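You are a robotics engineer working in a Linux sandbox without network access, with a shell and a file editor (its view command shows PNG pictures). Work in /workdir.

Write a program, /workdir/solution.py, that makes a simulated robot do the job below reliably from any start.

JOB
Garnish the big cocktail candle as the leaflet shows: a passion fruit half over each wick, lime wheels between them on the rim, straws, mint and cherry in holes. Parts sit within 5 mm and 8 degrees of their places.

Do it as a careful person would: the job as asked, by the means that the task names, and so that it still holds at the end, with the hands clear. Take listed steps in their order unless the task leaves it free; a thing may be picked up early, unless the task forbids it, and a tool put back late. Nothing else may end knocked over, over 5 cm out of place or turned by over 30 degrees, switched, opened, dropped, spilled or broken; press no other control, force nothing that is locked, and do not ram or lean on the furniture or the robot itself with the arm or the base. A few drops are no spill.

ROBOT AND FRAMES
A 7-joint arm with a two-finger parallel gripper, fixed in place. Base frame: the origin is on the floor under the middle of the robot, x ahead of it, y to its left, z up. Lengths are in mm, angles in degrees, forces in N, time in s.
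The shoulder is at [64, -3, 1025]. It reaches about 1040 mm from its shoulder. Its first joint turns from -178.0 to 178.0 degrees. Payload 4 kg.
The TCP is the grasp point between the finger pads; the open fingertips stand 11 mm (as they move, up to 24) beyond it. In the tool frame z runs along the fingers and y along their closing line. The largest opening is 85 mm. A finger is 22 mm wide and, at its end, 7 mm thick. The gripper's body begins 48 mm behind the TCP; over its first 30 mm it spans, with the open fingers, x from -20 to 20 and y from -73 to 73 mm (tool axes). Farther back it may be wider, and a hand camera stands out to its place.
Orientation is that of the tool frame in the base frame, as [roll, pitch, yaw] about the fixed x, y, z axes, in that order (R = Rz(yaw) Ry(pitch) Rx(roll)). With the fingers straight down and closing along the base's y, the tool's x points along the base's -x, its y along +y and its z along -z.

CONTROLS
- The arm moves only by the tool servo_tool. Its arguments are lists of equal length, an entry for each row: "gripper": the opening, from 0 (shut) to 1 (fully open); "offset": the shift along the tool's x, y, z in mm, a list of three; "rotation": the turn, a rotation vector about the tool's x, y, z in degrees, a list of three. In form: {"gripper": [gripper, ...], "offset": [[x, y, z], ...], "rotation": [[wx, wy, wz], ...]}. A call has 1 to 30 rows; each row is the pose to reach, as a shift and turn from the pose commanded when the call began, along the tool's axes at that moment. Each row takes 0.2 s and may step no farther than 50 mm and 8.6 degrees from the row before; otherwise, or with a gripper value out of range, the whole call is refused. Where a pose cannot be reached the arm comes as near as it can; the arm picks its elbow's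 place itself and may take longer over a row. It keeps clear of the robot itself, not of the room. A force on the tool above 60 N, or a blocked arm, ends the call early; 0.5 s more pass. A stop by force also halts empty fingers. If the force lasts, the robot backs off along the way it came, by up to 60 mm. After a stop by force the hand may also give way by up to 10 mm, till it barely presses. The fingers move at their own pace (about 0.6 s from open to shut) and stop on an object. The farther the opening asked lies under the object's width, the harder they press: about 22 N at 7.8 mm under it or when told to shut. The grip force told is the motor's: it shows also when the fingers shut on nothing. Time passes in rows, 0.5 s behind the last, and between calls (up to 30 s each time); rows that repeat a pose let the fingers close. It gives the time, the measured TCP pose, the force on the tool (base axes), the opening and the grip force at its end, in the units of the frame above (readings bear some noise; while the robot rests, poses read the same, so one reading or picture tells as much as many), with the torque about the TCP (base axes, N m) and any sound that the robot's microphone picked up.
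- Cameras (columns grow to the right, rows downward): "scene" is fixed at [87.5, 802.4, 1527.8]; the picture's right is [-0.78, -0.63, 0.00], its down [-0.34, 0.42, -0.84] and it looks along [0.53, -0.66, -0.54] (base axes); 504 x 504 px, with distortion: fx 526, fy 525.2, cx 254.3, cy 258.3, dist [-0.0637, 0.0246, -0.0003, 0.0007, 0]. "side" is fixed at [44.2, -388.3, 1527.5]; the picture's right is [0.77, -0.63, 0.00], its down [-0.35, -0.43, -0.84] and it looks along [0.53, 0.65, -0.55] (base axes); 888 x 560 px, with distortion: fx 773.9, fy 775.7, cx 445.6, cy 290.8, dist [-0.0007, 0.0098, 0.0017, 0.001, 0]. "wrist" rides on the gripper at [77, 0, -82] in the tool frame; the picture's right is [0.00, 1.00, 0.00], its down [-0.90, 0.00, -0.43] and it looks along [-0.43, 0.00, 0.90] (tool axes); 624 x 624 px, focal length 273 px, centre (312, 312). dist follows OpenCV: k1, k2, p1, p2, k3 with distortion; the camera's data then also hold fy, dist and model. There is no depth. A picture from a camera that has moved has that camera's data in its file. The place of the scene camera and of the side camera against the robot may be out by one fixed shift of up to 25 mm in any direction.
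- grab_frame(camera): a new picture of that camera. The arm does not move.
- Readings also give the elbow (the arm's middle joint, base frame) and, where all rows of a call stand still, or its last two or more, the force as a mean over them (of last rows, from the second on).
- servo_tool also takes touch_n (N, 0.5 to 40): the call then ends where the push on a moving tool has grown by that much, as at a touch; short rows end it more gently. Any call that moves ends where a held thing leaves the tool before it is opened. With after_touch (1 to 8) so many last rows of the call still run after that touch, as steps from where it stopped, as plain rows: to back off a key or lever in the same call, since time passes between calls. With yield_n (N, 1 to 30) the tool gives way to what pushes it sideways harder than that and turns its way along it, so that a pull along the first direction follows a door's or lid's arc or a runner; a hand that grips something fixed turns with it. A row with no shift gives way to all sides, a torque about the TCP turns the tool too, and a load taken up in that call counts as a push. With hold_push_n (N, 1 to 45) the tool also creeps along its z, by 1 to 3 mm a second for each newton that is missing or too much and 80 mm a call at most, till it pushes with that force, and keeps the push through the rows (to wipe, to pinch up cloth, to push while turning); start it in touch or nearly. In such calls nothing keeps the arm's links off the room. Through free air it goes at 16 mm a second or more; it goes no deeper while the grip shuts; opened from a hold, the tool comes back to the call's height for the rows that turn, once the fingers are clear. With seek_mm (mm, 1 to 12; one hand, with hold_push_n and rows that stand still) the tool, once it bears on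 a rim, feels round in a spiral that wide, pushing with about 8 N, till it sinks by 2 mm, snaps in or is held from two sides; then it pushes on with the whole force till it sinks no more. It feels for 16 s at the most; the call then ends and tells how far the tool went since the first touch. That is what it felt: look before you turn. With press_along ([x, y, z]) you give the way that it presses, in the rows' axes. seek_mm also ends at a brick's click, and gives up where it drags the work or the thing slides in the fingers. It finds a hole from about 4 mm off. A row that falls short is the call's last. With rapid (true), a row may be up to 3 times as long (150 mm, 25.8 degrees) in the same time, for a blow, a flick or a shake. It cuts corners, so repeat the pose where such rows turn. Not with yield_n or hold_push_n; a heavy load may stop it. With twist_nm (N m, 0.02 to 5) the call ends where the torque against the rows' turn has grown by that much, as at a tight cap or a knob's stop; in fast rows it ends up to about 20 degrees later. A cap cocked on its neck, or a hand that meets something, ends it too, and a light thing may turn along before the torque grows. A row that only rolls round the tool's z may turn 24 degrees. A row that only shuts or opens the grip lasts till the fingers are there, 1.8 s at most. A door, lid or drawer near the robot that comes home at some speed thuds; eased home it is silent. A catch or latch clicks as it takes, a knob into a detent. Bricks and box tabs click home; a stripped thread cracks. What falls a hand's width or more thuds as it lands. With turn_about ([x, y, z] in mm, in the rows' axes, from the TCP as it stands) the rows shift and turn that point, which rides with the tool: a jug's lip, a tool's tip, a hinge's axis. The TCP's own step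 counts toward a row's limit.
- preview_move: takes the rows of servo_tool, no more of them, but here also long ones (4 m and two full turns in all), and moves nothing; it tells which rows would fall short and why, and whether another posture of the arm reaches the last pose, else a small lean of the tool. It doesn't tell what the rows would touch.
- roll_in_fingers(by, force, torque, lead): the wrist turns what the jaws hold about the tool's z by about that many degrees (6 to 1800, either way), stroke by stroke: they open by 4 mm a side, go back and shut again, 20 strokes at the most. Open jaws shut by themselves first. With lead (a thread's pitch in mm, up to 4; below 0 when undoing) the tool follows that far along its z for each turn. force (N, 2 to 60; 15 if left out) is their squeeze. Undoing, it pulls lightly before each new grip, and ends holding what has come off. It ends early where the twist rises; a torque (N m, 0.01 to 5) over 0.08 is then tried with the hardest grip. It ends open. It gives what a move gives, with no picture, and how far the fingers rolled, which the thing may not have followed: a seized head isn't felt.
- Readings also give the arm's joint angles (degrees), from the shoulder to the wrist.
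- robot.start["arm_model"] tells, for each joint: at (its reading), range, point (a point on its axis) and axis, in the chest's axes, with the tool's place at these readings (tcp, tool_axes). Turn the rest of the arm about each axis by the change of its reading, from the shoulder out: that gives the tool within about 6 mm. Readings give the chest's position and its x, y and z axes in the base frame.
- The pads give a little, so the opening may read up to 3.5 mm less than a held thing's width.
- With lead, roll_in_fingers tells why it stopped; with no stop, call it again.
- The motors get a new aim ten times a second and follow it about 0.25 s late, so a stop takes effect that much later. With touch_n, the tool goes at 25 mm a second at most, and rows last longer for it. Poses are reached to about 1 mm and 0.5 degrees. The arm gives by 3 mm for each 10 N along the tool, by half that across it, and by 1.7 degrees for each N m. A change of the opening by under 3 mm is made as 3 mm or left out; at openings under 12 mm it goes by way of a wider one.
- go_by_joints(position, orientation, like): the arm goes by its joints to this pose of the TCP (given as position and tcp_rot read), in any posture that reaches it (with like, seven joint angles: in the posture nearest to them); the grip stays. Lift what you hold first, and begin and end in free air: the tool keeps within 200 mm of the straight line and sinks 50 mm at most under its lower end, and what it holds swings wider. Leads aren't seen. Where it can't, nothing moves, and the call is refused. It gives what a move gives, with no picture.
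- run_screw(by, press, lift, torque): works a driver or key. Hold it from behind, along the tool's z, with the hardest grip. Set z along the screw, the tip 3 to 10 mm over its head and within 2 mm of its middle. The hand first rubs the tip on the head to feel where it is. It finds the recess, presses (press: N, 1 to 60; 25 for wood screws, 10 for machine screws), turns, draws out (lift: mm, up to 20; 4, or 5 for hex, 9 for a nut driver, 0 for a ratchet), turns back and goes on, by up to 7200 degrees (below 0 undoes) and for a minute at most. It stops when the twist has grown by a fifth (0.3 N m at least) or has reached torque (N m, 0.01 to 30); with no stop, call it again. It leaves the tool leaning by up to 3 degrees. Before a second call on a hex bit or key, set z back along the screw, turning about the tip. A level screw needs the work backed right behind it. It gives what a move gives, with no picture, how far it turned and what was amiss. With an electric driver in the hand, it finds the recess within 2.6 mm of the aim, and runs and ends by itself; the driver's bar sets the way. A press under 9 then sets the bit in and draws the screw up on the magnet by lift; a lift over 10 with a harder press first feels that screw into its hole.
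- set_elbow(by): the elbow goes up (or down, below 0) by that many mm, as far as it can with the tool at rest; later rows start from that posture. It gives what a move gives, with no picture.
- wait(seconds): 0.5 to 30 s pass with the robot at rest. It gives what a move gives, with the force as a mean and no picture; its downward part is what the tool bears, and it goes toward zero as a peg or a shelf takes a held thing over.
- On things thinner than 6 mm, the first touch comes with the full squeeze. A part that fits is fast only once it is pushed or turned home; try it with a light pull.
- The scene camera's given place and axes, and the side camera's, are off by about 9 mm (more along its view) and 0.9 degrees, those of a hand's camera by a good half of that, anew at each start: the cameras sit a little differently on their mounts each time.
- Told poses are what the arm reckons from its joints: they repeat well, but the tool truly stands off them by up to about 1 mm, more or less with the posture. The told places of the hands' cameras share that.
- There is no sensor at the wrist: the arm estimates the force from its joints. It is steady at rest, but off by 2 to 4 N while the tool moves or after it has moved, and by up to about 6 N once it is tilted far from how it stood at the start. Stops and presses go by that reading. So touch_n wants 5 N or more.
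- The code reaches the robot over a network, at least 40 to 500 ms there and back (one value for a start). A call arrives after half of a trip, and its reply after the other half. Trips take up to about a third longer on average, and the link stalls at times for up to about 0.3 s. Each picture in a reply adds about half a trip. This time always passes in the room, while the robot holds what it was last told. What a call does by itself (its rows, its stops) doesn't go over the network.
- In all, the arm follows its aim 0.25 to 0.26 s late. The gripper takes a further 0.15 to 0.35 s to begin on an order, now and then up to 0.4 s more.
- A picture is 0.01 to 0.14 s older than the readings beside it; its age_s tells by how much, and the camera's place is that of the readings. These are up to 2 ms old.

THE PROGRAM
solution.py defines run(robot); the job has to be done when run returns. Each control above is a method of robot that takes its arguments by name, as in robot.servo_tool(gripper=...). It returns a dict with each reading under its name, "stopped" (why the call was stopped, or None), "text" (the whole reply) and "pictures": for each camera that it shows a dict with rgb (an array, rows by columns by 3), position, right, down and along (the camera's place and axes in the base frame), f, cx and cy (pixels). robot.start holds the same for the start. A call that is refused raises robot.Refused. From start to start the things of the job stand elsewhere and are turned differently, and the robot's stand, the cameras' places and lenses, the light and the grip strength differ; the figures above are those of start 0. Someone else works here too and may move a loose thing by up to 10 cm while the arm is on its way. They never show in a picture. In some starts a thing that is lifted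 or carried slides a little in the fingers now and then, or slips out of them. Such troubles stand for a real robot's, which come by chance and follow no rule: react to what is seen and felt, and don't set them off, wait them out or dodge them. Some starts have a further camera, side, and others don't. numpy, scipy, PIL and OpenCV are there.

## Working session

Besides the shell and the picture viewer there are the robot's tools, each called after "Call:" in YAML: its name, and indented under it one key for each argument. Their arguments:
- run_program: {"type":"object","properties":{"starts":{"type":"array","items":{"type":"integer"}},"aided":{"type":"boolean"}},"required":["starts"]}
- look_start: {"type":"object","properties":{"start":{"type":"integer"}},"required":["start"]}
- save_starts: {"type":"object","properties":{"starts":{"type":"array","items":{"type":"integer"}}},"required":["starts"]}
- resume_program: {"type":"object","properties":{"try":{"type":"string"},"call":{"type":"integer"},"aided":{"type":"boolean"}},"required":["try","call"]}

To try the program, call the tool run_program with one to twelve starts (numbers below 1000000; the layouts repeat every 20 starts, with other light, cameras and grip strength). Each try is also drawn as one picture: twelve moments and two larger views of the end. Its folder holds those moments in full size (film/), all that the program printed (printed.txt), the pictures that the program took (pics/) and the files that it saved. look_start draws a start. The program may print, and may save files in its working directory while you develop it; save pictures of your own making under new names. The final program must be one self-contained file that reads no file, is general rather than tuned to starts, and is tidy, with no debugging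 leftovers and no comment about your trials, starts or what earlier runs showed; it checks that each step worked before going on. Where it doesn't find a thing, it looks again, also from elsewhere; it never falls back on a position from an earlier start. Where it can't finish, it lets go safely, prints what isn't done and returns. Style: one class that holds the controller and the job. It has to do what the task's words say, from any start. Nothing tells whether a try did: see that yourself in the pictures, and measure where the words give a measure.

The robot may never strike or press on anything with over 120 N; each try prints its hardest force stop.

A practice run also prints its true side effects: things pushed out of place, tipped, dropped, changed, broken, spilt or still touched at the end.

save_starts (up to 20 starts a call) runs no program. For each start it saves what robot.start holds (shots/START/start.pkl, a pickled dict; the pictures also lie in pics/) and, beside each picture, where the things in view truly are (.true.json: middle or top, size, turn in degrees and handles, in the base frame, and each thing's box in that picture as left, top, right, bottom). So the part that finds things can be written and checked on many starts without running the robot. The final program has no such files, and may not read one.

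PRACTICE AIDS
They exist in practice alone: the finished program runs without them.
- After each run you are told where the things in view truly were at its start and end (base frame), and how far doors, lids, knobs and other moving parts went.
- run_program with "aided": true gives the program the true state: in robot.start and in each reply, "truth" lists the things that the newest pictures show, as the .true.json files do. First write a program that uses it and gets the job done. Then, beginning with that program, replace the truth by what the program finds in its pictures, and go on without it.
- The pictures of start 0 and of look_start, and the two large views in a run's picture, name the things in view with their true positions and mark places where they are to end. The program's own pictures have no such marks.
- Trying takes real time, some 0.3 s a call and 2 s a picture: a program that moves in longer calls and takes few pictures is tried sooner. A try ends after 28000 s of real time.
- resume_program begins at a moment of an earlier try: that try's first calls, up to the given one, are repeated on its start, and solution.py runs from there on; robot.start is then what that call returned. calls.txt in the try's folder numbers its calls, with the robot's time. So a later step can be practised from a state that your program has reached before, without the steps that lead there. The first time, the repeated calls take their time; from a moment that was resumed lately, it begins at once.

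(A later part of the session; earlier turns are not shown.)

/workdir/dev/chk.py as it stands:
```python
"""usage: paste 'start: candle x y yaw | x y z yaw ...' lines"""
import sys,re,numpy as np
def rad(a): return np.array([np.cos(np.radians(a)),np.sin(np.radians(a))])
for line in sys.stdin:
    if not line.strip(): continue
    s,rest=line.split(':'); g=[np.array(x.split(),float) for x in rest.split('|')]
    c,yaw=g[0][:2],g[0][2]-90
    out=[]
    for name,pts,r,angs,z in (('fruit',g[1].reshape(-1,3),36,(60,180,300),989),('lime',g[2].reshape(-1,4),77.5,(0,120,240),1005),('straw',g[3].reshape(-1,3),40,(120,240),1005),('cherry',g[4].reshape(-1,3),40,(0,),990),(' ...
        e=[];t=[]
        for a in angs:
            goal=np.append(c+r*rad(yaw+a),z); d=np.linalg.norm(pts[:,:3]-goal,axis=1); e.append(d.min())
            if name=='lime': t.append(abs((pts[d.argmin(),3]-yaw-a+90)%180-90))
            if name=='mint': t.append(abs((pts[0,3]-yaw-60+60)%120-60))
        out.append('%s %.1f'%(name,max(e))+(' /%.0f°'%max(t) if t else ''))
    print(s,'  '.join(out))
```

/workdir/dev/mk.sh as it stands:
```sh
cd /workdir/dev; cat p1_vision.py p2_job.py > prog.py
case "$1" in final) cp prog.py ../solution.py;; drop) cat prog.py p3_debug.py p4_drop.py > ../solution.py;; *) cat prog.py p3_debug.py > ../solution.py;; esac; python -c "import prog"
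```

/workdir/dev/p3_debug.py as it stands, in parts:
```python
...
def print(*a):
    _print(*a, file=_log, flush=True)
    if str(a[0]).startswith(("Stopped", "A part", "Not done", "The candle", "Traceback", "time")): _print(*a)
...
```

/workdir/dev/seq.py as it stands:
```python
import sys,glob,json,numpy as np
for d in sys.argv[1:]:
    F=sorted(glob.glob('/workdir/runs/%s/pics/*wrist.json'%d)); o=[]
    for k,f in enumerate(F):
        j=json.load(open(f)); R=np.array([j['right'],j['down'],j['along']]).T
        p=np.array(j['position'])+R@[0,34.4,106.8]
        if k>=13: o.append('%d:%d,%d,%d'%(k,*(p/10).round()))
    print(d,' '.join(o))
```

Call:
run_program:
  starts: [207,215]
  aided: true

```text
start 207: the program ran to its end; ended at 742 s after 432 calls; force stops 0; side effects: none; picture: runs/022_start207/film.png
truly, at the start (base frame, mm): big cocktail candle middle [586.0, 34.0, 956.0], turned -80.0 degrees; passion fruit half middle [513.0, 317.0, 919.0], turned -92.0 degrees; passion fruit half middle [579.0, 315.0, 919.0], turned -92.0 degrees; passion fruit half middle [664.0, 324.0, 919.0], turned 161.0 degrees; lime wheel middle [518.0, 226.0, 937.0], turned -92.0 degrees; lime wheel middle [576.0, 225.0, 937.0], turned -92.0 degrees; lime wheel middle [634.0, 223.0, 937.0], turned -92.0 degrees; striped wax straw middle [641.0, -127.0, 961.0], turned -94.0 degrees; striped wax straw middle [635.0, -207.0, 961.0], turned -94.0 degrees; cherry pick middle [553.0, -202.0, 946.0], turned -94.0 degrees; mint sprig middle [559.0, -122.0, 955.0], turned -94.0 degrees; pick board middle [598.0, -164.0, 915.0], turned -94.0 degrees
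truly, at the end (base frame, mm): big cocktail candle middle [586.0, 34.0, 956.0], turned -80.0 degrees; passion fruit half middle [575.0, 0.0, 989.0], turned -22.0 degrees; passion fruit half middle [622.0, 40.0, 989.0], turned 179.0 degrees; passion fruit half middle [562.0, 61.0, 989.0], turned 72.0 degrees; lime wheel middle [636.0, -25.0, 1005.0], turned -50.0 degrees; lime wheel middle [510.0, 19.0, 1005.0], turned 11.0 degrees; lime wheel middle [612.0, 106.0, 1005.0], turned 70.0 degrees; striped wax straw middle [599.0, 72.0, 1005.0], turned -134.0 degrees; striped wax straw middle [612.0, 3.0, 1005.0], turned -78.0 degrees; cherry pick middle [548.0, 26.0, 990.0], turned -24.0 degrees; mint sprig middle [591.0, 34.0, 998.0], turned 11.0 degrees; pick board middle [597.0, -164.0, 915.0], turned -94.0 degrees; fruit board middle [578.0, 270.0, 917.0], turned -92.0 degrees; garnish leaflet middle [810.0, 265.0, 1033.0], turned -90.0 degrees; steel pouring jug middle [909.0, -16.0, 978.0], turned 38.0 degrees; waxy teaspoon middle [821.0, -175.0, 907.0], turned -1.0 degrees
truly, parts that move: kitchen scale tare button slides from 0 (shut) to 2 (open) mm: -0 at the start, -0 to -0 on the way, -0 at the end
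The candle is garnished.
time 742.1 calls 432 pictures 94

start 215: the program ran to its end; ended at 647 s after 465 calls; force stops 0; side effects: none; picture: runs/022_start215/film.png
truly, at the start (base frame, mm): big cocktail candle middle [530.0, -52.0, 956.0], turned -69.0 degrees; passion fruit half middle [464.0, 244.0, 919.0], turned -90.0 degrees; passion fruit half middle [530.0, 244.0, 919.0], turned -90.0 degrees; passion fruit half middle [596.0, 244.0, 919.0], turned -90.0 degrees; lime wheel middle [473.0, 154.0, 937.0], turned -90.0 degrees; lime wheel middle [531.0, 154.0, 937.0], turned -90.0 degrees; lime wheel middle [589.0, 154.0, 937.0], turned -90.0 degrees; striped wax straw middle [574.0, -209.0, 961.0], turned -90.0 degrees; striped wax straw middle [575.0, -289.0, 961.0], turned -90.0 degrees; cherry pick middle [493.0, -291.0, 946.0], turned -90.0 degrees; mint sprig middle [492.0, -211.0, 955.0], turned -90.0 degrees; pick board middle [534.0, -250.0, 915.0], turned -90.0 degrees
truly, at the end (base frame, mm): big cocktail candle middle [530.0, -52.0, 956.0], turned -69.0 degrees; passion fruit half middle [524.0, -88.0, 989.0], turned -30.0 degrees; passion fruit half middle [564.0, -40.0, 989.0], turned 149.0 degrees; passion fruit half middle [502.0, -30.0, 989.0], turned -19.0 degrees; lime wheel middle [458.0, -79.0, 1005.0], turned 21.0 degrees; lime wheel middle [544.0, 24.0, 1005.0], turned -101.0 degrees; lime wheel middle [590.0, -102.0, 1005.0], turned 141.0 degrees; striped wax straw middle [537.0, -13.0, 1005.0], turned -52.0 degrees; striped wax straw middle [562.0, -78.0, 1005.0], turned 28.0 degrees; cherry pick middle [494.0, -66.0, 990.0], turned -9.0 degrees; mint sprig middle [531.0, -51.0, 999.0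], turned 20.0 degrees; pick board middle [534.0, -250.0, 915.0], turned -90.0 degrees; garnish leaflet middle [760.0, 165.0, 1033.0], turned -90.0 degrees; fruit board middle [530.0, 199.0, 917.0], turned -90.0 degrees; steel pouring jug middle [859.0, -116.0, 978.0], turned 38.0 degrees; waxy teaspoon middle [771.0, -275.0, 907.0], turned -1.0 degrees
truly, parts that move: kitchen scale tare button slides from 0 (shut) to 2 (open) mm: -0 at the start, -0 to -0 on the way, -0 at the end
The candle is garnished.
time 646.9 calls 465 pictures 103
```

```bash
cd /workdir/dev; cp final_v1.py ../solution.py; grep -A22 -m1 "examine.*lime" ../runs/022_start207/log.txt | cut -c1-210; echo; grep -A24 "examine.*cherry" ../runs/022_start215/log.txt | cut -c1-210; grep -h "^cal" ../runs/022_start2*/log.txt
```

```text
examine v35 c135 t=241 lime wheel 0.87 err [ 0.2 -1.   1.2] tilt 0.1/0 yaw 88 tilt 8
  shut 6.8 36.5 [ 1.  -2.   1.3]
  take True 0.99 6.8 [36.0, 40.9, 19.4, 57.6, -5.1, 86.6, -112.3] -7 87 -120
  held v37 0.95 err [-0.5 -0.  -0. ] tilt 0.4/0 moved [-1.4 -0.1  1.1] [ 0.1  0.1 -0.3] z 78.6 yaw 191 lean 8 gap 6.8
  track v37 True [ 0.1 -0.7]
  held v38 0.94 err [-1.6 -0.2  0.6] tilt 0.2/0 moved [-0.2  0.2  0.2] [-0.1  0.  -0.6] z 64.9 yaw 190 lean 8 gap 6.8
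  held v39 0.95 err [-1.3 -0.1  0.8] tilt 0.1/0 moved [-0.2 -0.1  0.3] [0.1 0.2 0.4] z 54.7 yaw 190 lean 8 gap 7.1
   stop[164] t=290 stopped in row 8: the force on the tool changed by as much as was asked; the commanded pose now lies on the row's line, as far along as the tool got [ 508.5   18.8 1038.2] [-0.1 -2.1 -1.1] 7.
  held v40 0.96 err [-1.  -0.3 -0.1] tilt 0.4/1 moved [ 0.  -0.1 -0.1] [-0.1  0.1 -0.1] z 29.7 yaw 191 lean 7 gap 7.1
  sits v41 True li 0.92 0.4 0.1 err [-0.2  0.2  0.3] tilt 0.0/0
examine v43 c173 t=303 lime wheel 0.94 err [0.3 0.3 0.6] tilt 0.1/0 yaw 268 tilt 8
  shut 7.1 36.4 [ 1.5 -0.3 -0.8]
  take True 0.98 7.1 [11.1, 28.2, -16.6, 80.6, 0.9, 68.3, 62.4] 8 69 69
  held v45 0.89 err [-1.3 -0.8 -0.1] tilt 2.7/2 moved [-0.8 -0.3  0.4] [ 0.2  0.1 -1.1] z 87.6 yaw 311 lean 7 gap 7.1
  held v46 0.89 err [-1.   0.4 -0.3] tilt 0.3/0 moved [-0.2  0.   0.2] [0.1 0.1 0. ] z 64.9 yaw 310 lean 8 gap 7.1
  held v47 0.88 err [-0.7 -0.5  0.4] tilt 0.2/0 moved [-0.1 -0.1  0.1] [-0.   0.1  0.2] z 55.2 yaw 309 lean 8 gap 7.1
  held v48 0.91 err [-1.5 -0.5 -0.1] tilt 0.2/0 moved [-0. -0. -0.] [0.2 0.1 0.1] z 26.6 yaw 310 lean 8 gap 7.1
  sits v49 True li 0.99 0.6 0.1 err [ 0.6 -0.8  0.3] tilt 0.0/5
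examine v51 c214 t=370 lime wheel 0.92 err [-0.2 -0.4 -0.2] tilt 0.2/0 yaw 268 tilt 8
  shut 7.1 36.7 [ 0.5 -2.   0.5]
  take True 0.98 7.1 [10.6, 44.2, -15.3, 52.0, 2.6, 81.9, 66.3] 8 82 72
  held v53 0.71 err [0.8 0.1 1.7] tilt 0.4/1 moved [-0.5  0.4 -0.3] [ 0.5 -0.1  1. ] z 88.1 yaw 70 lean 8 gap 7.1
  track v53 True [-1.7 -0.7]

examine v74 c318 t=440 cherry pick 0.95 err [ 0.1 -0.6 -0.5] tilt 2.6/3 yaw 105 tilt 3
  shut 20.3 23.4 [-0.3 -0.8  1.2]
  take True 0.97 20.0 [-26.5, 29.9, 16.3, 72.3, -10.8, 78.4, -32.0] 2 78 -38
  held v76 0.86 err [-0.8  0.5  1.2] tilt 1.1/1 moved [-0.8  0.3  1. ] [ 0.5 -0.4 -0.2] z 82.7 yaw 185 lean 0 gap 20.0
  held v77 0.79 err [-1.9  0.7  2.9] tilt 0.9/0 moved [-1.3 -0.1  1.8] [ 0.1  0.4 -0.1] z 14.1 yaw 185 lean 1 gap 20.3
  held v78 0.80 err [-3.8  0.6  4.2] tilt 2.1/1 moved [-0.5 -0.1  0.6] [-0.1 -2.1 -0.3] z 4.8 yaw 185 lean 1 gap 20.3
   stop[349] t=483 stopped in row 3: the force on the tool changed by as much as was asked; the commanded pose now lies on the row's line, as far along as the tool got [ 494.7  -66.2 1059.9] [-1.  -0.7  1.4] 20
  held v79 0.83 err [-3.3  0.1  3.9] tilt 0.9/1 moved [ 0.1  0.2 -0.2] [ 0.2 -0.9 -0.2] z -3.1 yaw 185 lean 2 gap 20.0
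  held v80 0.87 err [-3.1  0.6  3. ] tilt 0.9/2 moved [ 0.5  0.1 -0.8] [0.  0.7 0.1] z 84.8 yaw 185 lean 3 gap 20.0
  held v81 0.78 err [-3.5  0.5  4.1] tilt 0.9/1 moved [-0.4 -0.3  0.8] [-0.2  0.9 -0.1] z 14.7 yaw 185 lean 3 gap 20.0
  track v81 True [-0.5 -0.6]
  held v82 0.80 err [-3.2 -0.1  3.6] tilt 0.8/1 moved [-0.2 -0.   0.2] [-0.   0.7  0.1] z 6.2 yaw 185 lean 2 gap 20.0
  held v83 0.75 err [-0.9  0.4  3.2] tilt 0.4/3 moved [ 0.5  0.1 -0.7] [ 0.  -0.3  0.1] z -29.2 yaw 185 lean 1 gap 20.3
  track v83 True [0.2 0.7]
  sits v84 True ch 0.79 2.5 0.2 err [-1.4 -0.3 -0.9] tilt 0.0/3
examine v86 c380 t=522 straw 0.81 err [-0.8 -1.  -2.7] tilt 0.3/0 yaw 163 tilt 0
  shut 7.5 23.7 [ 0.1 -0.1  0.4]
  take True 0.82 7.5 [-27.5, 40.8, 5.6, 47.6, -3.8, 91.6, 14.2] 0 92 12
  held v88 0.84 err [-0.   0.2  1.8] tilt 0.1/0 moved [-0.3  0.  -0.8] [ 0.1  0.  14.5] z 83.2 yaw 281 lean 0 gap 7.5
  held v89 0.90 err [-0.9  0.7  2.2] tilt 0.1/0 moved [-0.5  0.1  0.6] [-0.   0.2  0.3] z 15.7 yaw 281 lean 0 gap 7.5
  track v89 True [ 0.3 -0.9]
  held v90 0.92 err [-0.8  0.3  3.1] tilt 0.2/0 moved [-0.   0.   0.1] [ 0.   0.  -2.2] z 5.9 yaw 281 lean 0 gap 7.5
  held v91 0.88 err [-0.8 -0.6  2.6] tilt 0.2/0 moved [ 0.2  0.  -0.1] [-0.   0.  -3.4] z -29.6 yaw 281 lean 0 gap 7.5
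  track v91 True [-0.3  0.8]
  sits v92 True st 0.84 0.9 0.1 err [-0.7  0.6 -0.9] tilt 0.0/0
cal v8 [-3.2  7.7 -0.6] [ 0.2 -0.4  0.2] [586.   33.3 978.3] -169.6 [([586.0, 34.0, 956.0], -170.0)]
cal v8 [-0.8 -1.3  3.2] [ 0.2 -0.5 -0.2] [530.2 -52.2 977.1] -159.4 [([530.0, -52.0, 956.0], -159.0)]
```

```bash
cd /workdir/dev; ls ../runs | cut -d_ -f1 | uniq -c | tr '\n' ' '; cat > st.py <<'EOF'
import sys,re,glob,numpy as np,collections
E=collections.defaultdict(list); A=collections.defaultdict(list)
for f in sorted(sum((glob.glob('/workdir/runs/%s*/log.txt'%a) for a in sys.argv[1:]),[])):
    T=open(f).read()
    if 'DROP' in T: continue
    for blk in T.split('\nexamine ')[1:]:
        kind=re.match(r'v\d+ c\d+ t=\d+ (\w+)',blk).group(1)
        H=[(np.array(m[1].split(),float),np.array(m[2].split(),float),float(m[3])) for m in re.findall(r'held v\d+ (\S+) err \[(.*?)\] .*moved \[(.*?)\] .* z (\S+) yaw',blk)]
        if len(H)<4: continue
        E[kind].append([H[0][0][0]-H[0][1][0],H[0][0][0],H[-2][0][0]]); A[kind].append(len(H))
for k in E:
    e=np.array(E[k]); print(k,len(e),'mean',e.mean(0).round(2),'sd',e.std(0).round(2),'max',abs(e).max(0),'n held',dict(sorted(collections.Counter(A[k]).items())))
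EOF
python st.py 01 02
```

```text
      1 002       1 003       1 004       1 005       5 006       1 007       4 008       8 009       8 010      12 011       6 012       2 013       2 014       4 015       1 016       1 017       4 018       6 019      12 020      10 021       2 022 lime 98 mean [-0.02 -0.28 -0.35] sd [0.6  0.83 0.66] max [1.5 3.1 2.2] n held {4: 93, 5: 2, 8: 3}
mint 34 mean [-1.45 -0.87 -0.17] sd [1.02 0.92 0.93] max [3.  3.  3.7] n held {4: 26, 5: 4, 8: 3, 9: 1}
cherry 34 mean [-0.32 -0.85 -1.09] sd [0.76 0.79 0.74] max [2.1 2.8 3.2] n held {4: 24, 5: 5, 8: 3, 9: 1, 16: 1}
straw 67 mean [0.13 0.27 0.63] sd [0.59 0.57 0.9 ] max [2.1 2.  2.5] n held {4: 64, 5: 1, 12: 2}
passion 8 mean [-0.36  0.22  0.4 ] sd [0.68 0.74 0.38] max [1.3 1.5 1.2] n held {4: 8}
```

```bash
cd /workdir/dev; cat > st2.py <<'EOF'
import sys,re,glob,numpy as np
for f in sorted(sum((glob.glob('/workdir/runs/%s*/log.txt'%a) for a in sys.argv[1:]),[])):
    T=open(f).read()
    if 'DROP' in T: continue
    for blk in T.split('\nexamine ')[1:]:
        kind=re.match(r'v\d+ c\d+ t=\d+ (\w+)',blk).group(1)
        H=re.findall(r'held v\d+ (\S+) err \[(.*?)\] tilt (\S+) .* z (\S+) yaw \S+ lean (\S+)',blk)
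        if len(H)>=8:
            print(f.split('/')[-2],kind,'lean',H[-1][4],' | '.join('z%s e%s t%s s%s'%(h[3],','.join(h[1].split()),h[2],h[0]) for i,h in enumerate(H) if i==len(H)-1 or (float(H[i+1][3])>float(h[3])+20)))
EOF
python st2.py 01 02
```

```text
010_start13 mint lean 1 z-0.1 e-5.6,-2.6,-0.5 t1.5/5 s0.70 | z-26.4 e0.8,-2.4,-1.9 t1.7/1 s0.70
010_start13 straw lean 0 z-4.8 e-0.8,0.5,1.1 t0.4/0 s0.89 | z-2.6 e-0.3,-0.1,1.9 t0.3/1 s0.90 | z-30.2 e-0.7,-0.1,2.5 t0.8/1 s0.94
010_start17 mint lean 2 z0.7 e-1.,-2.4,-0.9 t0.5/2 s0.75 | z-26.6 e-0.4,-2.4,-1.7 t0.4/1 s0.69
010_start9 straw lean 1 z-0.6 e2.,0.5,-0.3 t0.2/1 s0.76 | z2.9 e2.9,0.8,-1.8 t0.3/1 s0.83 | z-24.8 e3.5,0.7,-2.2 t0.6/2 s0.81
011_start18 cherry lean 1 z-2.7 e-2.8,0.4,3. t0.1/1 s0.77 | z-29.7 e-1.4,1.,2. t0.6/0 s0.82
011_start19 cherry lean 2 z-1.9 e-1.5,0.,2.2 t1.6/1 s0.73 | z-1.9 e-1.4,0.1,2.2 t1.2/1 s0.71 | z-1.8 e-1.1,-0.2,2.1 t0.9/1 s0.67 | z-29.8 e-1.5,0.8,2.1 t0.9/0 s0.62
011_start20 lime lean 1 z35.2 e-0.5,0.1,1.9 t0.9/1 s0.75 | z31.1 e-0.6,0.6,2. t0.5/1 s0.74
011_start23 cherry lean 1 z-0.9 e-3.,-0.1,1.6 t1.3/1 s0.90 | z-28.6 e0.,-0.4,2.5 t0.5/3 s0.91
011_start30 lime lean 1 z44.5 e-0.2,0.3,0.5 t0.3/1 s0.93 | z27.1 e-0.4,-0.1,-0.1 t0.3/1 s0.89
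011_start30 mint lean 1 z0.7 e-4.3,2.2,-1.2 t2.4/3 s0.75 | z-26.1 e0.8,2.7,-2.2 t1.8/2 s0.71
020_start60 lime lean 8 z42.6 e0.1,-1.,1.1 t0.4/1 s0.80 | z26.8 e-0.6,-1.2,1. t0.3/1 s0.80
020_start63 mint lean 1 z0.6 e-0.3,2.5,-1.4 t1.7/3 s0.72 | z-27.0 e-0.1,2.7,-1.9 t0.6/1 s0.71
020_start65 cherry lean 1 z-1.1 e-2.1,0.3,0. t0.9/1 s0.91 | z-28.4 e-0.6,0.4,0.3 t0.6/0 s0.86
022_start215 cherry lean 1 z-3.1 e-3.3,0.1,3.9 t0.9/1 s0.83 | z-29.2 e-0.9,0.4,3.2 t0.4/3 s0.75
```

```bash
cd /workdir/dev; sh mk.sh final; cmp final_v1.py ../solution.py && cmp ../runs/021_start207/solution.py ../solution.py && echo same
```

```text
same
```

Call:
run_program:
  starts: [317,318,319,320,321,322,323,324,325,326]

```text
start 317: the program ran to its end; ended at 675 s after 421 calls; force stops 0; side effects: none; picture: runs/023_start317/film.png
truly, at the start (base frame, mm): big cocktail candle middle [497.0, 72.0, 956.0], turned -104.0 degrees; passion fruit half middle [398.0, 377.0, 919.0], turned -26.0 degrees; passion fruit half middle [480.0, 375.0, 919.0], turned -90.0 degrees; passion fruit half middle [546.0, 375.0, 919.0], turned -90.0 degrees; lime wheel middle [422.0, 285.0, 937.0], turned -90.0 degrees; lime wheel middle [480.0, 285.0, 937.0], turned -90.0 degrees; lime wheel middle [538.0, 285.0, 937.0], turned -90.0 degrees; striped wax straw middle [520.0, -93.0, 961.0], turned -88.0 degrees; striped wax straw middle [522.0, -173.0, 961.0], turned -88.0 degrees; cherry pick middle [441.0, -176.0, 946.0], turned -88.0 degrees; mint sprig middle [438.0, -96.0, 955.0], turned -89.0 degrees; pick board middle [481.0, -134.0, 915.0], turned -88.0 degrees; fruit board middle [480.0, 330.0, 917.0], turned -90.0 degrees
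truly, at the end (base frame, mm): big cocktail candle middle [498.0, 72.0, 956.0], turned -104.0 degrees; passion fruit half middle [533.0, 64.0, 989.0], turned -111.0 degrees; passion fruit half middle [488.0, 106.0, 989.0], turned 177.0 degrees; passion fruit half middle [473.0, 45.0, 989.0], turned -54.0 degrees; lime wheel middle [552.0, 128.0, 1005.0], turned 44.0 degrees; lime wheel middle [519.0, -2.0, 1005.0], turned 105.0 degrees; lime wheel middle [422.0, 90.0, 1005.0], turned -14.0 degrees; striped wax straw middle [525.0, 101.0, 1005.0], turned -69.0 degrees; striped wax straw middle [508.0, 33.0, 1005.0], turned 60.0 degrees; cherry pick middle [460.0, 82.0, 990.0], turned -13.0 degrees; mint sprig middle [502.0, 71.0, 998.0], turned -13.0 degrees; pick board middle [481.0, -134.0, 915.0], turned -88.0 degrees; garnish leaflet middle [710.0, 315.0, 1033.0], turned -90.0 degrees; fruit board middle [480.0, 330.0, 917.0], turned -90.0 degrees; steel pouring jug middle [809.0, 34.0, 978.0], turned 38.0 degrees; waxy teaspoon middle [721.0, -125.0, 907.0], turned -1.0 degrees
truly, parts that move: kitchen scale tare button slides from 0 (shut) to 2 (open) mm: -0 at the start, -0 to -0 on the way, -0 at the end
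The candle is garnished.

start 318: the program ran to its end; ended at 682 s after 504 calls; force stops 0; side effects: none; picture: runs/023_start318/film.png
truly, at the start (base frame, mm): big cocktail candle middle [475.0, -31.0, 956.0], turned -95.0 degrees; passion fruit half middle [414.0, 275.0, 919.0], turned -90.0 degrees; passion fruit half middle [480.0, 275.0, 919.0], turned -90.0 degrees; passion fruit half middle [546.0, 275.0, 919.0], turned -90.0 degrees; lime wheel middle [422.0, 185.0, 937.0], turned -90.0 degrees; lime wheel middle [480.0, 185.0, 937.0], turned -90.0 degrees; lime wheel middle [538.0, 185.0, 937.0], turned -90.0 degrees; striped wax straw middle [534.0, -182.0, 961.0], turned -88.0 degrees; striped wax straw middle [536.0, -262.0, 961.0], turned -88.0 degrees; cherry pick middle [455.0, -266.0, 946.0], turned -88.0 degrees; mint sprig middle [452.0, -185.0, 955.0], turned -88.0 degrees; pick board middle [495.0, -223.0, 915.0], turned -88.0 degrees
truly, at the end (base frame, mm): big cocktail candle middle [475.0, -31.0, 956.0], turned -95.0 degrees; passion fruit half middle [454.0, -60.0, 989.0], turned -36.0 degrees; passion fruit half middle [512.0, -34.0, 989.0], turned 125.0 degrees; passion fruit half middle [461.0, 2.0, 989.0], turned 177.0 degrees; lime wheel middle [520.0, 32.0, 1005.0], turned 56.0 degrees; lime wheel middle [397.0, -24.0, 1005.0], turned -4.0 degrees; lime wheel middle [507.0, -101.0, 1005.0], turned -67.0 degrees; striped wax straw middle [498.0, 1.0, 1005.0], turned -47.0 degrees; striped wax straw middle [492.0, -67.0, 1005.0], turned -2.0 degrees; cherry pick middle [436.0, -26.0, 990.0], turned 16.0 degrees; mint sprig middle [479.0, -30.0, 998.0], turned -5.0 degrees; pick board middle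 [495.0, -222.0, 915.0], turned -88.0 degrees; fruit board middle [480.0, 230.0, 917.0], turned -90.0 degrees; garnish leaflet middle [710.0, 215.0, 1033.0], turned -90.0 degrees; steel pouring jug middle [809.0, -66.0, 978.0], turned 38.0 degrees; waxy teaspoon middle [721.0, -225.0, 907.0], turned -1.0 degrees
truly, parts that move: kitchen scale tare button slides from 0 (shut) to 2 (open) mm: -0 at the start, -0 to -0 on the way, -0 at the end
The candle is garnished.

start 319: the program ran to its end; ended at 579 s after 434 calls; force stops 0; side effects: none; picture: runs/023_start319/film.png
truly, at the start (base frame, mm): big cocktail candle middle [584.0, -50.0, 956.0], turned 168.0 degrees; passion fruit half middle [520.0, 245.0, 919.0], turned -94.0 degrees; passion fruit half middle [586.0, 240.0, 919.0], turned -94.0 degrees; passion fruit half middle [651.0, 235.0, 919.0], turned -94.0 degrees; lime wheel middle [521.0, 155.0, 937.0], turned -94.0 degrees; lime wheel middle [579.0, 151.0, 937.0], turned -94.0 degrees; lime wheel middle [637.0, 146.0, 937.0], turned -94.0 degrees; striped wax straw middle [602.0, -225.0, 961.0], turned -89.0 degrees; striped wax straw middle [604.0, -305.0, 961.0], turned -89.0 degrees; cherry pick middle [522.0, -307.0, 946.0], turned -89.0 degrees; mint sprig middle [520.0, -227.0, 955.0], turned -89.0 degrees; fruit board middle [582.0, 195.0, 917.0], turned -94.0 degrees
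truly, at the end (base frame, mm): big cocktail candle middle [584.0, -50.0, 956.0], turned 168.0 degrees; passion fruit half middle [557.0, -25.0, 989.0], turned -135.0 degrees; passion fruit half middle [577.0, -85.0, 989.0], turned -16.0 degrees; passion fruit half middle [618.0, -39.0, 989.0], turned -175.0 degrees; lime wheel middle [511.0, -75.0, 1005.0], turned 20.0 degrees; lime wheel middle [601.0, 26.0, 1005.0], turned 78.0 degrees; lime wheel middle [642.0, -101.0, 1005.0], turned -42.0 degrees; striped wax straw middle [614.0, -76.0, 1005.0], turned -75.0 degrees; striped wax straw middle [545.0, -62.0, 1005.0], turned 65.0 degrees; cherry pick middle [593.0, -9.0, 990.0], turned 120.0 degrees; mint sprig middle [582.0, -53.0, 998.0], turned -101.0 degrees; pick board middle [562.0, -265.0, 915.0], turned -89.0 degrees; garnish leaflet middle [810.0, 165.0, 1033.0], turned -90.0 degrees; fruit board middle [582.0, 195.0, 917.0], turned -94.0 degrees; steel pouring jug middle [909.0, -116.0, 978.0], turned 38.0 degrees; waxy teaspoon middle [821.0, -275.0, 907.0], turned -1.0 degrees
truly, parts that move: kitchen scale tare button slides from 0 (shut) to 2 (open) mm: -0 at the start, -0 to -0 on the way, -0 at the end
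The candle is garnished.

start 320: the program ran to its end; ended at 653 s after 430 calls; force stops 0; side effects: none; picture: runs/023_start320/film.png
truly, at the start (base frame, mm): big cocktail candle middle [511.0, 178.0, 956.0], turned -96.0 degrees; passion fruit half middle [464.0, 427.0, 919.0], turned -85.0 degrees; passion fruit half middle [530.0, 432.0, 919.0], turned -85.0 degrees; passion fruit half middle [595.0, 437.0, 919.0], turned -85.0 degrees; lime wheel middle [479.0, 338.0, 937.0], turned -85.0 degrees; lime wheel middle [537.0, 342.0, 937.0], turned -85.0 degrees; lime wheel middle [594.0, 347.0, 937.0], turned -85.0 degrees; striped wax straw middle [585.0, -34.0, 961.0], turned -90.0 degrees; striped wax straw middle [584.0, -114.0, 961.0], turned -90.0 degrees; cherry pick middle [503.0, -115.0, 946.0], turned -90.0 degrees; mint sprig middle [503.0, -34.0, 955.0], turned -91.0 degrees; fruit board middle [533.0, 387.0, 917.0], turned -85.0 degrees
truly, at the end (base frame, mm): big cocktail candle middle [511.0, 178.0, 956.0], turned -96.0 degrees; passion fruit half middle [490.0, 149.0, 989.0], turned -32.0 degrees; passion fruit half middle [547.0, 173.0, 989.0], turned -133.0 degrees; passion fruit half middle [497.0, 211.0, 989.0], turned -173.0 degrees; lime wheel middle [557.0, 241.0, 1005.0], turned -127.0 degrees; lime wheel middle [542.0, 107.0, 1005.0], turned -66.0 degrees; lime wheel middle [434.0, 186.0, 1005.0], turned -6.0 degrees; striped wax straw middle [535.0, 210.0, 1005.0], turned -80.0 degrees; striped wax straw middle [527.0, 141.0, 1005.0], turned 61.0 degrees; cherry pick middle [471.0, 181.0, 990.0], turned -8.0 degrees; mint sprig middle [511.0, 175.0, 998.0], turned -126.0 degrees; fruit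 board middle [533.0, 387.0, 917.0], turned -85.0 degrees; garnish leaflet middle [760.0, 365.0, 1033.0], turned -90.0 degrees; pick board middle [545.0, -74.0, 915.0], turned -90.0 degrees; steel pouring jug middle [859.0, 84.0, 978.0], turned 38.0 degrees
truly, parts that move: kitchen scale tare button slides from 0 (shut) to 2 (open) mm: -0 at the start, -0 to -0 on the way, -0 at the end
The candle is garnished.

start 321: the program ran to its end; ended at 701 s after 433 calls; force stops 0; side effects: none; picture: runs/023_start321/film.png
truly, at the start (base frame, mm): big cocktail candle middle [622.0, -46.0, 956.0], turned -91.0 degrees; passion fruit half middle [554.0, 288.0, 919.0], turned -51.0 degrees; passion fruit half middle [632.0, 277.0, 919.0], turned -87.0 degrees; passion fruit half middle [702.0, 299.0, 919.0], turned 23.0 degrees; lime wheel middle [579.0, 184.0, 937.0], turned -87.0 degrees; lime wheel middle [636.0, 187.0, 937.0], turned -87.0 degrees; lime wheel middle [694.0, 190.0, 937.0], turned -87.0 degrees; striped wax straw middle [666.0, -206.0, 961.0], turned -100.0 degrees; striped wax straw middle [652.0, -285.0, 961.0], turned -100.0 degrees; cherry pick middle [572.0, -272.0, 946.0], turned -100.0 degrees; mint sprig middle [585.0, -193.0, 955.0], turned -100.0 degrees; fruit board middle [634.0, 232.0, 917.0], turned -87.0 degrees
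truly, at the end (base frame, mm): big cocktail candle middle [622.0, -46.0, 956.0], turned -91.0 degrees; passion fruit half middle [658.0, -47.0, 989.0], turned -143.0 degrees; passion fruit half middle [604.0, -78.0, 989.0], turned -27.0 degrees; passion fruit half middle [604.0, -15.0, 989.0], turned -78.0 degrees; lime wheel middle [663.0, 21.0, 1005.0], turned 57.0 degrees; lime wheel middle [544.0, -46.0, 1005.0], turned 0.0 degrees; lime wheel middle [661.0, -114.0, 1005.0], turned 120.0 degrees; striped wax straw middle [642.0, -81.0, 1005.0], turned -84.0 degrees; striped wax straw middle [642.0, -12.0, 1005.0], turned -45.0 degrees; cherry pick middle [583.0, -46.0, 990.0], turned -31.0 degrees; mint sprig middle [625.0, -45.0, 998.0], turned 0.0 degrees; pick board middle [620.0, -239.0, 915.0], turned -100.0 degrees; fruit board middle [634.0, 232.0, 917.0], turned -87.0 degrees; garnish leaflet middle [860.0, 215.0, 1033.0], turned -90.0 degrees; steel pouring jug middle [959.0, -66.0, 978.0], turned 38.0 degrees; waxy teaspoon middle [871.0, -225.0, 907.0], turned -1.0 degrees
truly, parts that move: kitchen scale tare button slides from 0 (shut) to 2 (open) mm: -0 at the start, -0 to -0 on the way, -0 at the end
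The candle is garnished.

start 322: the program ran to its end; ended at 625 s after 444 calls; force stops 0; side effects: none; picture: runs/023_start322/film.png
truly, at the start (base frame, mm): big cocktail candle middle [481.0, 107.0, 956.0], turned -54.0 degrees; passion fruit half middle [414.0, 375.0, 919.0], turned -90.0 degrees; passion fruit half middle [480.0, 375.0, 919.0], turned -90.0 degrees; passion fruit half middle [546.0, 375.0, 919.0], turned -90.0 degrees; lime wheel middle [422.0, 285.0, 937.0], turned -90.0 degrees; lime wheel middle [480.0, 285.0, 937.0], turned -90.0 degrees; lime wheel middle [538.0, 285.0, 937.0], turned -90.0 degrees; striped wax straw middle [524.0, -93.0, 961.0], turned -98.0 degrees; striped wax straw middle [513.0, -173.0, 961.0], turned -98.0 degrees; cherry pick middle [432.0, -163.0, 946.0], turned -98.0 degrees; mint sprig middle [443.0, -84.0, 955.0], turned -98.0 degrees; pick board middle [479.0, -128.0, 915.0], turned -98.0 degrees; fruit board middle [480.0, 330.0, 917.0], turned -90.0 degrees
truly, at the end (base frame, mm): big cocktail candle middle [481.0, 107.0, 956.0], turned -54.0 degrees; passion fruit half middle [485.0, 71.0, 989.0], turned 5.0 degrees; passion fruit half middle [511.0, 128.0, 989.0], turned 176.0 degrees; passion fruit half middle [448.0, 122.0, 989.0], turned -162.0 degrees; lime wheel middle [551.0, 75.0, 1005.0], turned -26.0 degrees; lime wheel middle [418.0, 62.0, 1005.0], turned 34.0 degrees; lime wheel middle [473.0, 184.0, 1005.0], turned 96.0 degrees; striped wax straw middle [476.0, 147.0, 1005.0], turned 99.0 degrees; striped wax straw middle [517.0, 91.0, 1005.0], turned 7.0 degrees; cherry pick middle [450.0, 82.0, 990.0], turned -5.0 degrees; mint sprig middle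 [480.0, 103.0, 998.0], turned -85.0 degrees; fruit board middle [480.0, 330.0, 917.0], turned -90.0 degrees; pick board middle [479.0, -128.0, 915.0], turned -98.0 degrees; garnish leaflet middle [710.0, 315.0, 1033.0], turned -90.0 degrees; steel pouring jug middle [809.0, 34.0, 978.0], turned 38.0 degrees; waxy teaspoon middle [721.0, -125.0, 907.0], turned -1.0 degrees
truly, parts that move: kitchen scale tare button slides from 0 (shut) to 2 (open) mm: -0 at the start, -0 to -0 on the way, -0 at the end
The candle is garnished.

start 323: the program ran to its end; ended at 696 s after 430 calls; force stops 0; side effects: none; picture: runs/023_start323/film.png
truly, at the start (base frame, mm): big cocktail candle middle [469.0, 41.0, 956.0], turned -99.0 degrees; passion fruit half middle [414.0, 325.0, 919.0], turned -90.0 degrees; passion fruit half middle [480.0, 325.0, 919.0], turned -90.0 degrees; passion fruit half middle [546.0, 325.0, 919.0], turned -90.0 degrees; lime wheel middle [422.0, 235.0, 937.0], turned -90.0 degrees; lime wheel middle [480.0, 235.0, 937.0], turned -90.0 degrees; lime wheel middle [538.0, 235.0, 937.0], turned -90.0 degrees; striped wax straw middle [528.0, -146.0, 961.0], turned -93.0 degrees; striped wax straw middle [525.0, -225.0, 961.0], turned -93.0 degrees; cherry pick middle [443.0, -223.0, 946.0], turned -93.0 degrees; mint sprig middle [447.0, -143.0, 955.0], turned -93.0 degrees; fruit board middle [480.0, 280.0, 917.0], turned -90.0 degrees
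truly, at the end (base frame, mm): big cocktail candle middle [469.0, 41.0, 956.0], turned -99.0 degrees; passion fruit half middle [446.0, 13.0, 989.0], turned -48.0 degrees; passion fruit half middle [504.0, 35.0, 989.0], turned -140.0 degrees; passion fruit half middle [456.0, 74.0, 989.0], turned 170.0 degrees; lime wheel middle [497.0, -31.0, 1005.0], turned -69.0 degrees; lime wheel middle [392.0, 53.0, 1005.0], turned -8.0 degrees; lime wheel middle [517.0, 101.0, 1005.0], turned 52.0 degrees; striped wax straw middle [494.0, 71.0, 1005.0], turned -71.0 degrees; striped wax straw middle [483.0, 3.0, 1005.0], turned 61.0 degrees; cherry pick middle [430.0, 46.0, 990.0], turned -14.0 degrees; mint sprig middle [473.0, 40.0, 998.0], turned -9.0 degrees; pick board middle [487.0, -183.0, 915.0], turned -93.0 degrees; fruit board middle [480.0, 280.0, 917.0], turned -90.0 degrees; garnish leaflet middle [710.0, 265.0, 1033.0], turned -90.0 degrees; steel pouring jug middle [809.0, -16.0, 978.0], turned 38.0 degrees; waxy teaspoon middle [721.0, -175.0, 907.0], turned -1.0 degrees
truly, parts that move: kitchen scale tare button slides from 0 (shut) to 2 (open) mm: -0 at the start, -0 to -0 on the way, -0 at the end
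The candle is garnished.

start 324: the program ran to its end; ended at 725 s after 494 calls; force stops 0; side effects: none; picture: runs/023_start324/film.png
truly, at the start (base frame, mm): big cocktail candle middle [411.0, -52.0, 956.0], turned -98.0 degrees; passion fruit half middle [378.0, 249.0, 919.0], turned -96.0 degrees; passion fruit half middle [444.0, 241.0, 919.0], turned -96.0 degrees; passion fruit half middle [509.0, 234.0, 919.0], turned -96.0 degrees; lime wheel middle [376.0, 158.0, 937.0], turned -96.0 degrees; lime wheel middle [434.0, 152.0, 937.0], turned -96.0 degrees; lime wheel middle [491.0, 145.0, 937.0], turned -96.0 degrees; striped wax straw middle [482.0, -242.0, 961.0], turned -88.0 degrees; striped wax straw middle [485.0, -322.0, 961.0], turned -88.0 degrees; cherry pick middle [404.0, -326.0, 946.0], turned -88.0 degrees; mint sprig middle [401.0, -246.0, 955.0], turned -88.0 degrees; fruit board middle [439.0, 197.0, 917.0], turned -96.0 degrees; garnish leaflet middle [660.0, 165.0, 1033.0], turned -90.0 degrees; kitchen scale tare button middle [594.0, 425.0, 919.0], slid to -0.0 (shut 0.0, open 2.0)
truly, at the end (base frame, mm): big cocktail candle middle [411.0, -52.0, 956.0], turned -98.0 degrees; passion fruit half middle [447.0, -57.0, 989.0], turned 146.0 degrees; passion fruit half middle [389.0, -80.0, 989.0], turned -44.0 degrees; passion fruit half middle [398.0, -19.0, 989.0], turned -175.0 degrees; lime wheel middle [439.0, -123.0, 1005.0], turned -69.0 degrees; lime wheel middle [459.0, 9.0, 1005.0], turned 52.0 degrees; lime wheel middle [334.0, -41.0, 1005.0], turned -8.0 degrees; striped wax straw middle [436.0, -20.0, 1005.0], turned -73.0 degrees; striped wax straw middle [426.0, -89.0, 1005.0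], turned 43.0 degrees; cherry pick middle [372.0, -45.0, 990.0], turned 13.0 degrees; mint sprig middle [412.0, -52.0, 999.0], turned -9.0 degrees; pick board middle [443.0, -283.0, 915.0], turned -88.0 degrees; fruit board middle [439.0, 197.0, 917.0], turned -96.0 degrees; garnish leaflet middle [660.0, 165.0, 1033.0], turned -90.0 degrees; steel pouring jug middle [759.0, -116.0, 978.0], turned 38.0 degrees
truly, parts that move: kitchen scale tare button slides from 0 (shut) to 2 (open) mm: -0 at the start, -0 to -0 on the way, -0 at the end
The candle is garnished.

start 325: the program ran to its end; ended at 596 s after 451 calls; force stops 0; side effects: none; picture: runs/023_start325/film.png
truly, at the start (base frame, mm): big cocktail candle middle [646.0, 28.0, 956.0], turned -91.0 degrees; passion fruit half middle [562.0, 340.0, 919.0], turned 8.0 degrees; passion fruit half middle [632.0, 329.0, 919.0], turned -90.0 degrees; passion fruit half middle [698.0, 329.0, 919.0], turned -90.0 degrees; lime wheel middle [574.0, 238.0, 937.0], turned -90.0 degrees; lime wheel middle [632.0, 239.0, 937.0], turned -90.0 degrees; lime wheel middle [690.0, 239.0, 937.0], turned -90.0 degrees; striped wax straw middle [668.0, -153.0, 961.0], turned -100.0 degrees; striped wax straw middle [654.0, -232.0, 961.0], turned -100.0 degrees; cherry pick middle [574.0, -219.0, 946.0], turned -100.0 degrees; mint sprig middle [588.0, -140.0, 955.0], turned -100.0 degrees; pick board middle [622.0, -185.0, 915.0], turned -100.0 degrees
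truly, at the end (base frame, mm): big cocktail candle middle [646.0, 28.0, 956.0], turned -91.0 degrees; passion fruit half middle [628.0, -3.0, 989.0], turned 49.0 degrees; passion fruit half middle [682.0, 27.0, 989.0], turned -141.0 degrees; passion fruit half middle [629.0, 58.0, 989.0], turned 180.0 degrees; lime wheel middle [685.0, -39.0, 1005.0], turned -59.0 degrees; lime wheel middle [686.0, 95.0, 1005.0], turned 59.0 degrees; lime wheel middle [569.0, 29.0, 1005.0], turned -1.0 degrees; striped wax straw middle [667.0, 62.0, 1005.0], turned -39.0 degrees; striped wax straw middle [666.0, -7.0, 1005.0], turned -74.0 degrees; cherry pick middle [608.0, 28.0, 990.0], turned -31.0 degrees; mint sprig middle [644.0, 27.0, 999.0], turned -121.0 degrees; pick board middle [622.0, -185.0, 915.0], turned -100.0 degrees; garnish leaflet middle [860.0, 265.0, 1033.0], turned -90.0 degrees; fruit board middle [632.0, 284.0, 917.0], turned -90.0 degrees; steel pouring jug middle [959.0, -16.0, 978.0], turned 38.0 degrees; waxy teaspoon middle [871.0, -175.0, 907.0], turned -1.0 degrees
truly, parts that move: kitchen scale tare button slides from 0 (shut) to 2 (open) mm: -0 at the start, -0 to -0 on the way, -0 at the end
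The candle is garnished.

start 326: the program ran to its end; ended at 713 s after 437 calls; force stops 0; side effects: none; picture: runs/023_start326/film.png
truly, at the start (base frame, mm): big cocktail candle middle [437.0, 8.0, 956.0], turned -83.0 degrees; passion fruit half middle [364.0, 275.0, 919.0], turned -90.0 degrees; passion fruit half middle [430.0, 275.0, 919.0], turned -90.0 degrees; passion fruit half middle [496.0, 275.0, 919.0], turned -90.0 degrees; lime wheel middle [372.0, 185.0, 937.0], turned -90.0 degrees; lime wheel middle [430.0, 185.0, 937.0], turned -90.0 degrees; lime wheel middle [488.0, 185.0, 937.0], turned -90.0 degrees; striped wax straw middle [494.0, -172.0, 961.0], turned -92.0 degrees; striped wax straw middle [491.0, -252.0, 961.0], turned -92.0 degrees; cherry pick middle [410.0, -251.0, 946.0], turned -92.0 degrees; mint sprig middle [412.0, -170.0, 955.0], turned -92.0 degrees; pick board middle [453.0, -211.0, 915.0], turned -92.0 degrees; fruit board middle [430.0, 230.0, 917.0], turned -90.0 degrees; waxy teaspoon middle [671.0, -225.0, 907.0], turned -1.0 degrees; garnish leaflet middle [660.0, 215.0, 1033.0], turned -90.0 degrees; steel pouring jug middle [759.0, -66.0, 978.0], turned 38.0 degrees
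truly, at the end (base frame, mm): big cocktail candle middle [437.0, 8.0, 956.0], turned -83.0 degrees; passion fruit half middle [424.0, -26.0, 989.0], turned -22.0 degrees; passion fruit half middle [473.0, 11.0, 989.0], turned -112.0 degrees; passion fruit half middle [414.0, 36.0, 989.0], turned -163.0 degrees; lime wheel middle [484.0, -54.0, 1005.0], turned -52.0 degrees; lime wheel middle [360.0, -3.0, 1005.0], turned 7.0 degrees; lime wheel middle [467.0, 79.0, 1005.0], turned 65.0 degrees; striped wax straw middle [453.0, 45.0, 1005.0], turned -159.0 degrees; striped wax straw middle [461.0, -24.0, 1005.0], turned -87.0 degrees; cherry pick middle [398.0, 2.0, 990.0], turned 11.0 degrees; mint sprig middle [435.0, 6.0, 999.0], turned -114.0 degrees; pick board middle [453.0, -211.0, 915.0], turned -92.0 degrees; garnish leaflet middle [660.0, 215.0, 1033.0], turned -90.0 degrees; fruit board middle [430.0, 230.0, 917.0], turned -90.0 degrees; steel pouring jug middle [759.0, -66.0, 978.0], turned 38.0 degrees; waxy teaspoon middle [671.0, -225.0, 907.0], turned -1.0 degrees
truly, parts that move: kitchen scale tare button slides from 0 (shut) to 2 (open) mm: -0 at the start, -0 to -0 on the way, -0 at the end
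The candle is garnished.
```

```bash
cd /workdir/dev; python chk.py <<'EOF'
317: 498 72 -104 | 533 64 989 488 106 989 473 45 989 | 552 128 1005 44 519 -2 1005 105 422 90 1005 -14 | 525 101 1005 508 33 1005 | 460 82 990 | 502 71 998 -13
318: 475 -31 -95 | 454 -60 989 512 -34 989 461 2 989 | 520 32 1005 56 397 -24 1005 -4 507 -101 1005 -67 | 498 1 1005 492 -67 1005 | 436 -26 990 | 479 -30 998 -5
319: 584 -50 168 | 557 -25 989 577 -85 989 618 -39 989 | 511 -75 1005 20 601 26 1005 78 642 -101 1005 -42 | 614 -76 1005 545 -62 1005 | 593 -9 990 | 582 -53 998 -101
320: 511 178 -96 | 490 149 989 547 173 989 497 211 989 | 557 241 1005 -127 542 107 1005 -66 434 186 1005 -6 | 535 210 1005 527 141 1005 | 471 181 990 | 511 175 998 -126
321: 622 -46 -91 | 658 -47 989 604 -78 989 604 -15 989 | 663 21 1005 57 544 -46 1005 0 661 -114 1005 120 | 642 -81 1005 642 -12 1005 | 583 -46 990 | 625 -45 998 0
322: 481 107 -54 | 485 71 989 511 128 989 448 122 989 | 551 75 1005 -26 418 62 1005 34 473 184 1005 96 | 476 147 1005 517 91 1005 | 450 82 990 | 480 103 998 -85
323: 469 41 -99 | 446 13 989 504 35 989 456 74 989 | 497 -31 1005 -69 392 53 1005 -8 517 101 1005 52 | 494 71 1005 483 3 1005 | 430 46 990 | 473 40 998 -9
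324: 411 -52 -98 | 447 -57 989 389 -80 989 398 -19 989 | 439 -123 1005 -69 459 9 1005 52 334 -41 1005 -8 | 436 -20 1005 426 -89 1005 | 372 -45 990 | 412 -52 999 -9
325: 646 28 -91 | 628 -3 989 682 27 989 629 58 989 | 685 -39 1005 -59 686 95 1005 59 569 29 1005 -1 | 667 62 1005 666 -7 1005 | 608 28 990 | 644 27 999 -121
326: 437 8 -83 | 424 -26 989 473 11 989 414 36 989 | 484 -54 1005 -52 360 -3 1005 7 467 79 1005 65 | 453 45 1005 461 -24 1005 | 398 2 990 | 435 6 999 -114
EOF
for s in 317 318 319 320 321 322 323 324 325 326; do echo -n "$s:$(ls ../runs/023_start$s/pics | grep -c wrist.png) "; done; echo; python seq.py 023_start318 023_start324; grep -h '"mint sprig"' -A14 ../shots/0/pics/000_side.true.json | tr -d ' \n' | cut -c1-300
```

```text
317 fruit 1.1  lime 1.1 /2°  straw 1.2  cherry 0.9  mint 4.1 /1°
318 fruit 1.3  lime 0.8 /2°  straw 0.8  cherry 1.7  mint 4.1 /0°
319 fruit 0.9  lime 1.3 /2°  straw 1.0  cherry 2.0  mint 3.6 /1°
320 fruit 1.3  lime 0.6 /1°  straw 0.6  cherry 1.2  mint 3.0 /0°
321 fruit 1.3  lime 1.4 /2°  straw 0.7  cherry 1.2  mint 3.2 /1°
322 fruit 0.9  lime 0.9 /2°  straw 0.8  cherry 2.0  mint 4.1 /1°
323 fruit 0.7  lime 0.8 /1°  straw 1.1  cherry 1.4  mint 4.1 /0°
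324 fruit 0.6  lime 1.3 /1°  straw 0.6  cherry 1.6  mint 1.4 /1°
325 fruit 1.6  lime 1.6 /2°  straw 0.6  cherry 2.1  mint 2.4 /0°
326 fruit 1.5  lime 1.6 /2°  straw 0.4  cherry 1.3  mint 3.0 /1°
317:93 318:109 319:95 320:94 321:94 322:97 323:94 324:107 325:98 326:94 
023_start318 13:42,21,105 14:42,28,105 15:41,28,97 16:45,-6,106 17:46,-6,105 18:46,-6,101 19:46,-6,104 20:43,23,105 21:48,28,105 22:48,28,97 23:51,-3,106 24:51,-3,105 25:51,-3,101 26:51,-3,104 27:58,22,104 28:55,28,104 29:55,28,97 30:46,0,106 31:46,0,105 32:46,0,101 33:46,0,105 34:41,19,105 35:48,19,105 36:48,19,100 37:40,-2,109 38:40,-2,107 39:40,-2,106 40:40,-2,104 41:40,-2,109 42:40,-2,107 43:40,-2,106 44:40,-2,105 45:40,-2,108 46:40,-2,107 47:40,-2,106 48:40,-2,103 49:39,-2,107 50:47,19,106 51:54,18,106 52:54,18,100 53:51,-10,109 54:51,-10,107 55:51,-10,106 56:51,-10,103 57:51,-10,107 58:49,19,106 59:43,19,106 60:42,18,100 61:52,3,110 62:52,3,107 63:52,3,106 64:52,3,103 65:52,3,107 66:41,-12,106 67:44,-19,106 68:44,-19,104 69:48,-4,114 70:48,-4,109 71:48,-4,108 72:48,-4,105 73:48,-4,108 74:53,-27,107 75:46,-26,107 76:45,-27,102 77:44,-3,114 78:44,-3,108 79:44,-3,107 80:44,-3,106 81:44,-3,115 82:44,-2,108 83:44,-2,107 84:44,-3,106 85:44,-2,114 86:44,-3,108 87:44,-3,107 88:44,-2,103 89:44,-2,107 90:55,-19,107 91:54,-26,107 92:54,-26,105 93:49,-7,117 94:49,-7,110 95:49,-7,109 96:49,-7,106 97:49,-7,109 98:48,-14,109 99:54,-18,108 100:53,-18,105 101:50,0,118 102:50,0,110 103:50,0,109 104:50,0,106 105:50,0,109 106:40,-3,115 107:48,-4,113 108:48,-2,113
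023_start324 13:44,17,104 14:44,24,104 15:44,24,97 16:39,-8,106 17:39,-8,106 18:39,-8,105 19:39,-8,101 20:39,-8,105 21:31,23,105 22:38,25,104 23:38,25,97 24:45,-6,106 25:45,-5,105 26:45,-6,101 27:45,-6,105 28:53,17,105 29:51,24,105 30:51,23,97 31:40,-2,106 32:40,-2,105 33:40,-2,101 34:40,-2,105 35:42,16,105 36:49,15,105 37:49,15,100 38:33,-4,109 39:33,-4,107 40:33,-4,107 41:33,-4,104 42:33,-4,108 43:31,17,106 44:38,16,106 45:38,16,100 46:44,-12,109 47:44,-12,107 48:44,-12,106 49:44,-12,103 50:44,-12,106 51:50,14,105 52:43,15,106 53:43,15,100 54:46,1,110 55:46,1,107 56:46,1,106 57:46,1,103 58:46,1,107 59:35,-19,106 60:39,-25,106 61:39,-25,104 62:41,-6,114 63:41,-6,109 64:41,-6,108 65:41,-6,105 66:41,-6,108 67:33,-31,107 68:40,-33,107 69:40,-33,102 70:37,-5,114 71:37,-5,108 72:37,-5,108 73:38,-4,107 74:37,-5,106 75:38,-5,115 76:38,-5,108 77:38,-5,107 78:38,-5,106 79:38,-4,114 80:37,-4,108 81:37,-4,107 82:37,-4,106 83:37,-4,114 84:37,-4,108 85:37,-4,107 86:37,-4,103 87:37,-4,108 88:52,-26,107 89:48,-32,107 90:48,-32,105 91:42,-9,117 92:42,-9,110 93:42,-9,109 94:42,-9,106 95:42,-9,109 96:41,-23,109 97:48,-24,108 98:48,-24,105 99:44,-2,118 100:43,-2,110 101:43,-2,109 102:43,-2,106 103:43,-2,109 104:34,-5,113 105:41,-6,111 106:41,-4,111
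{"time_s":0.0,"things":[{"name":"bigcocktailcandle","centre":[511.0,178.0,956.0],"size":[160.0,160.0,112.0],"yaw":-96.0,"tilt":0,"foot_top_z":[900.0,1012.0],"box":[387,268,522,400]},{"name":"passionfruithalf","centre":[464.0,427.0,919.0],"size":[43.0,41.0,21.0],"yaw":-85.0,"tilt":0,"foot_top_z":[908
```

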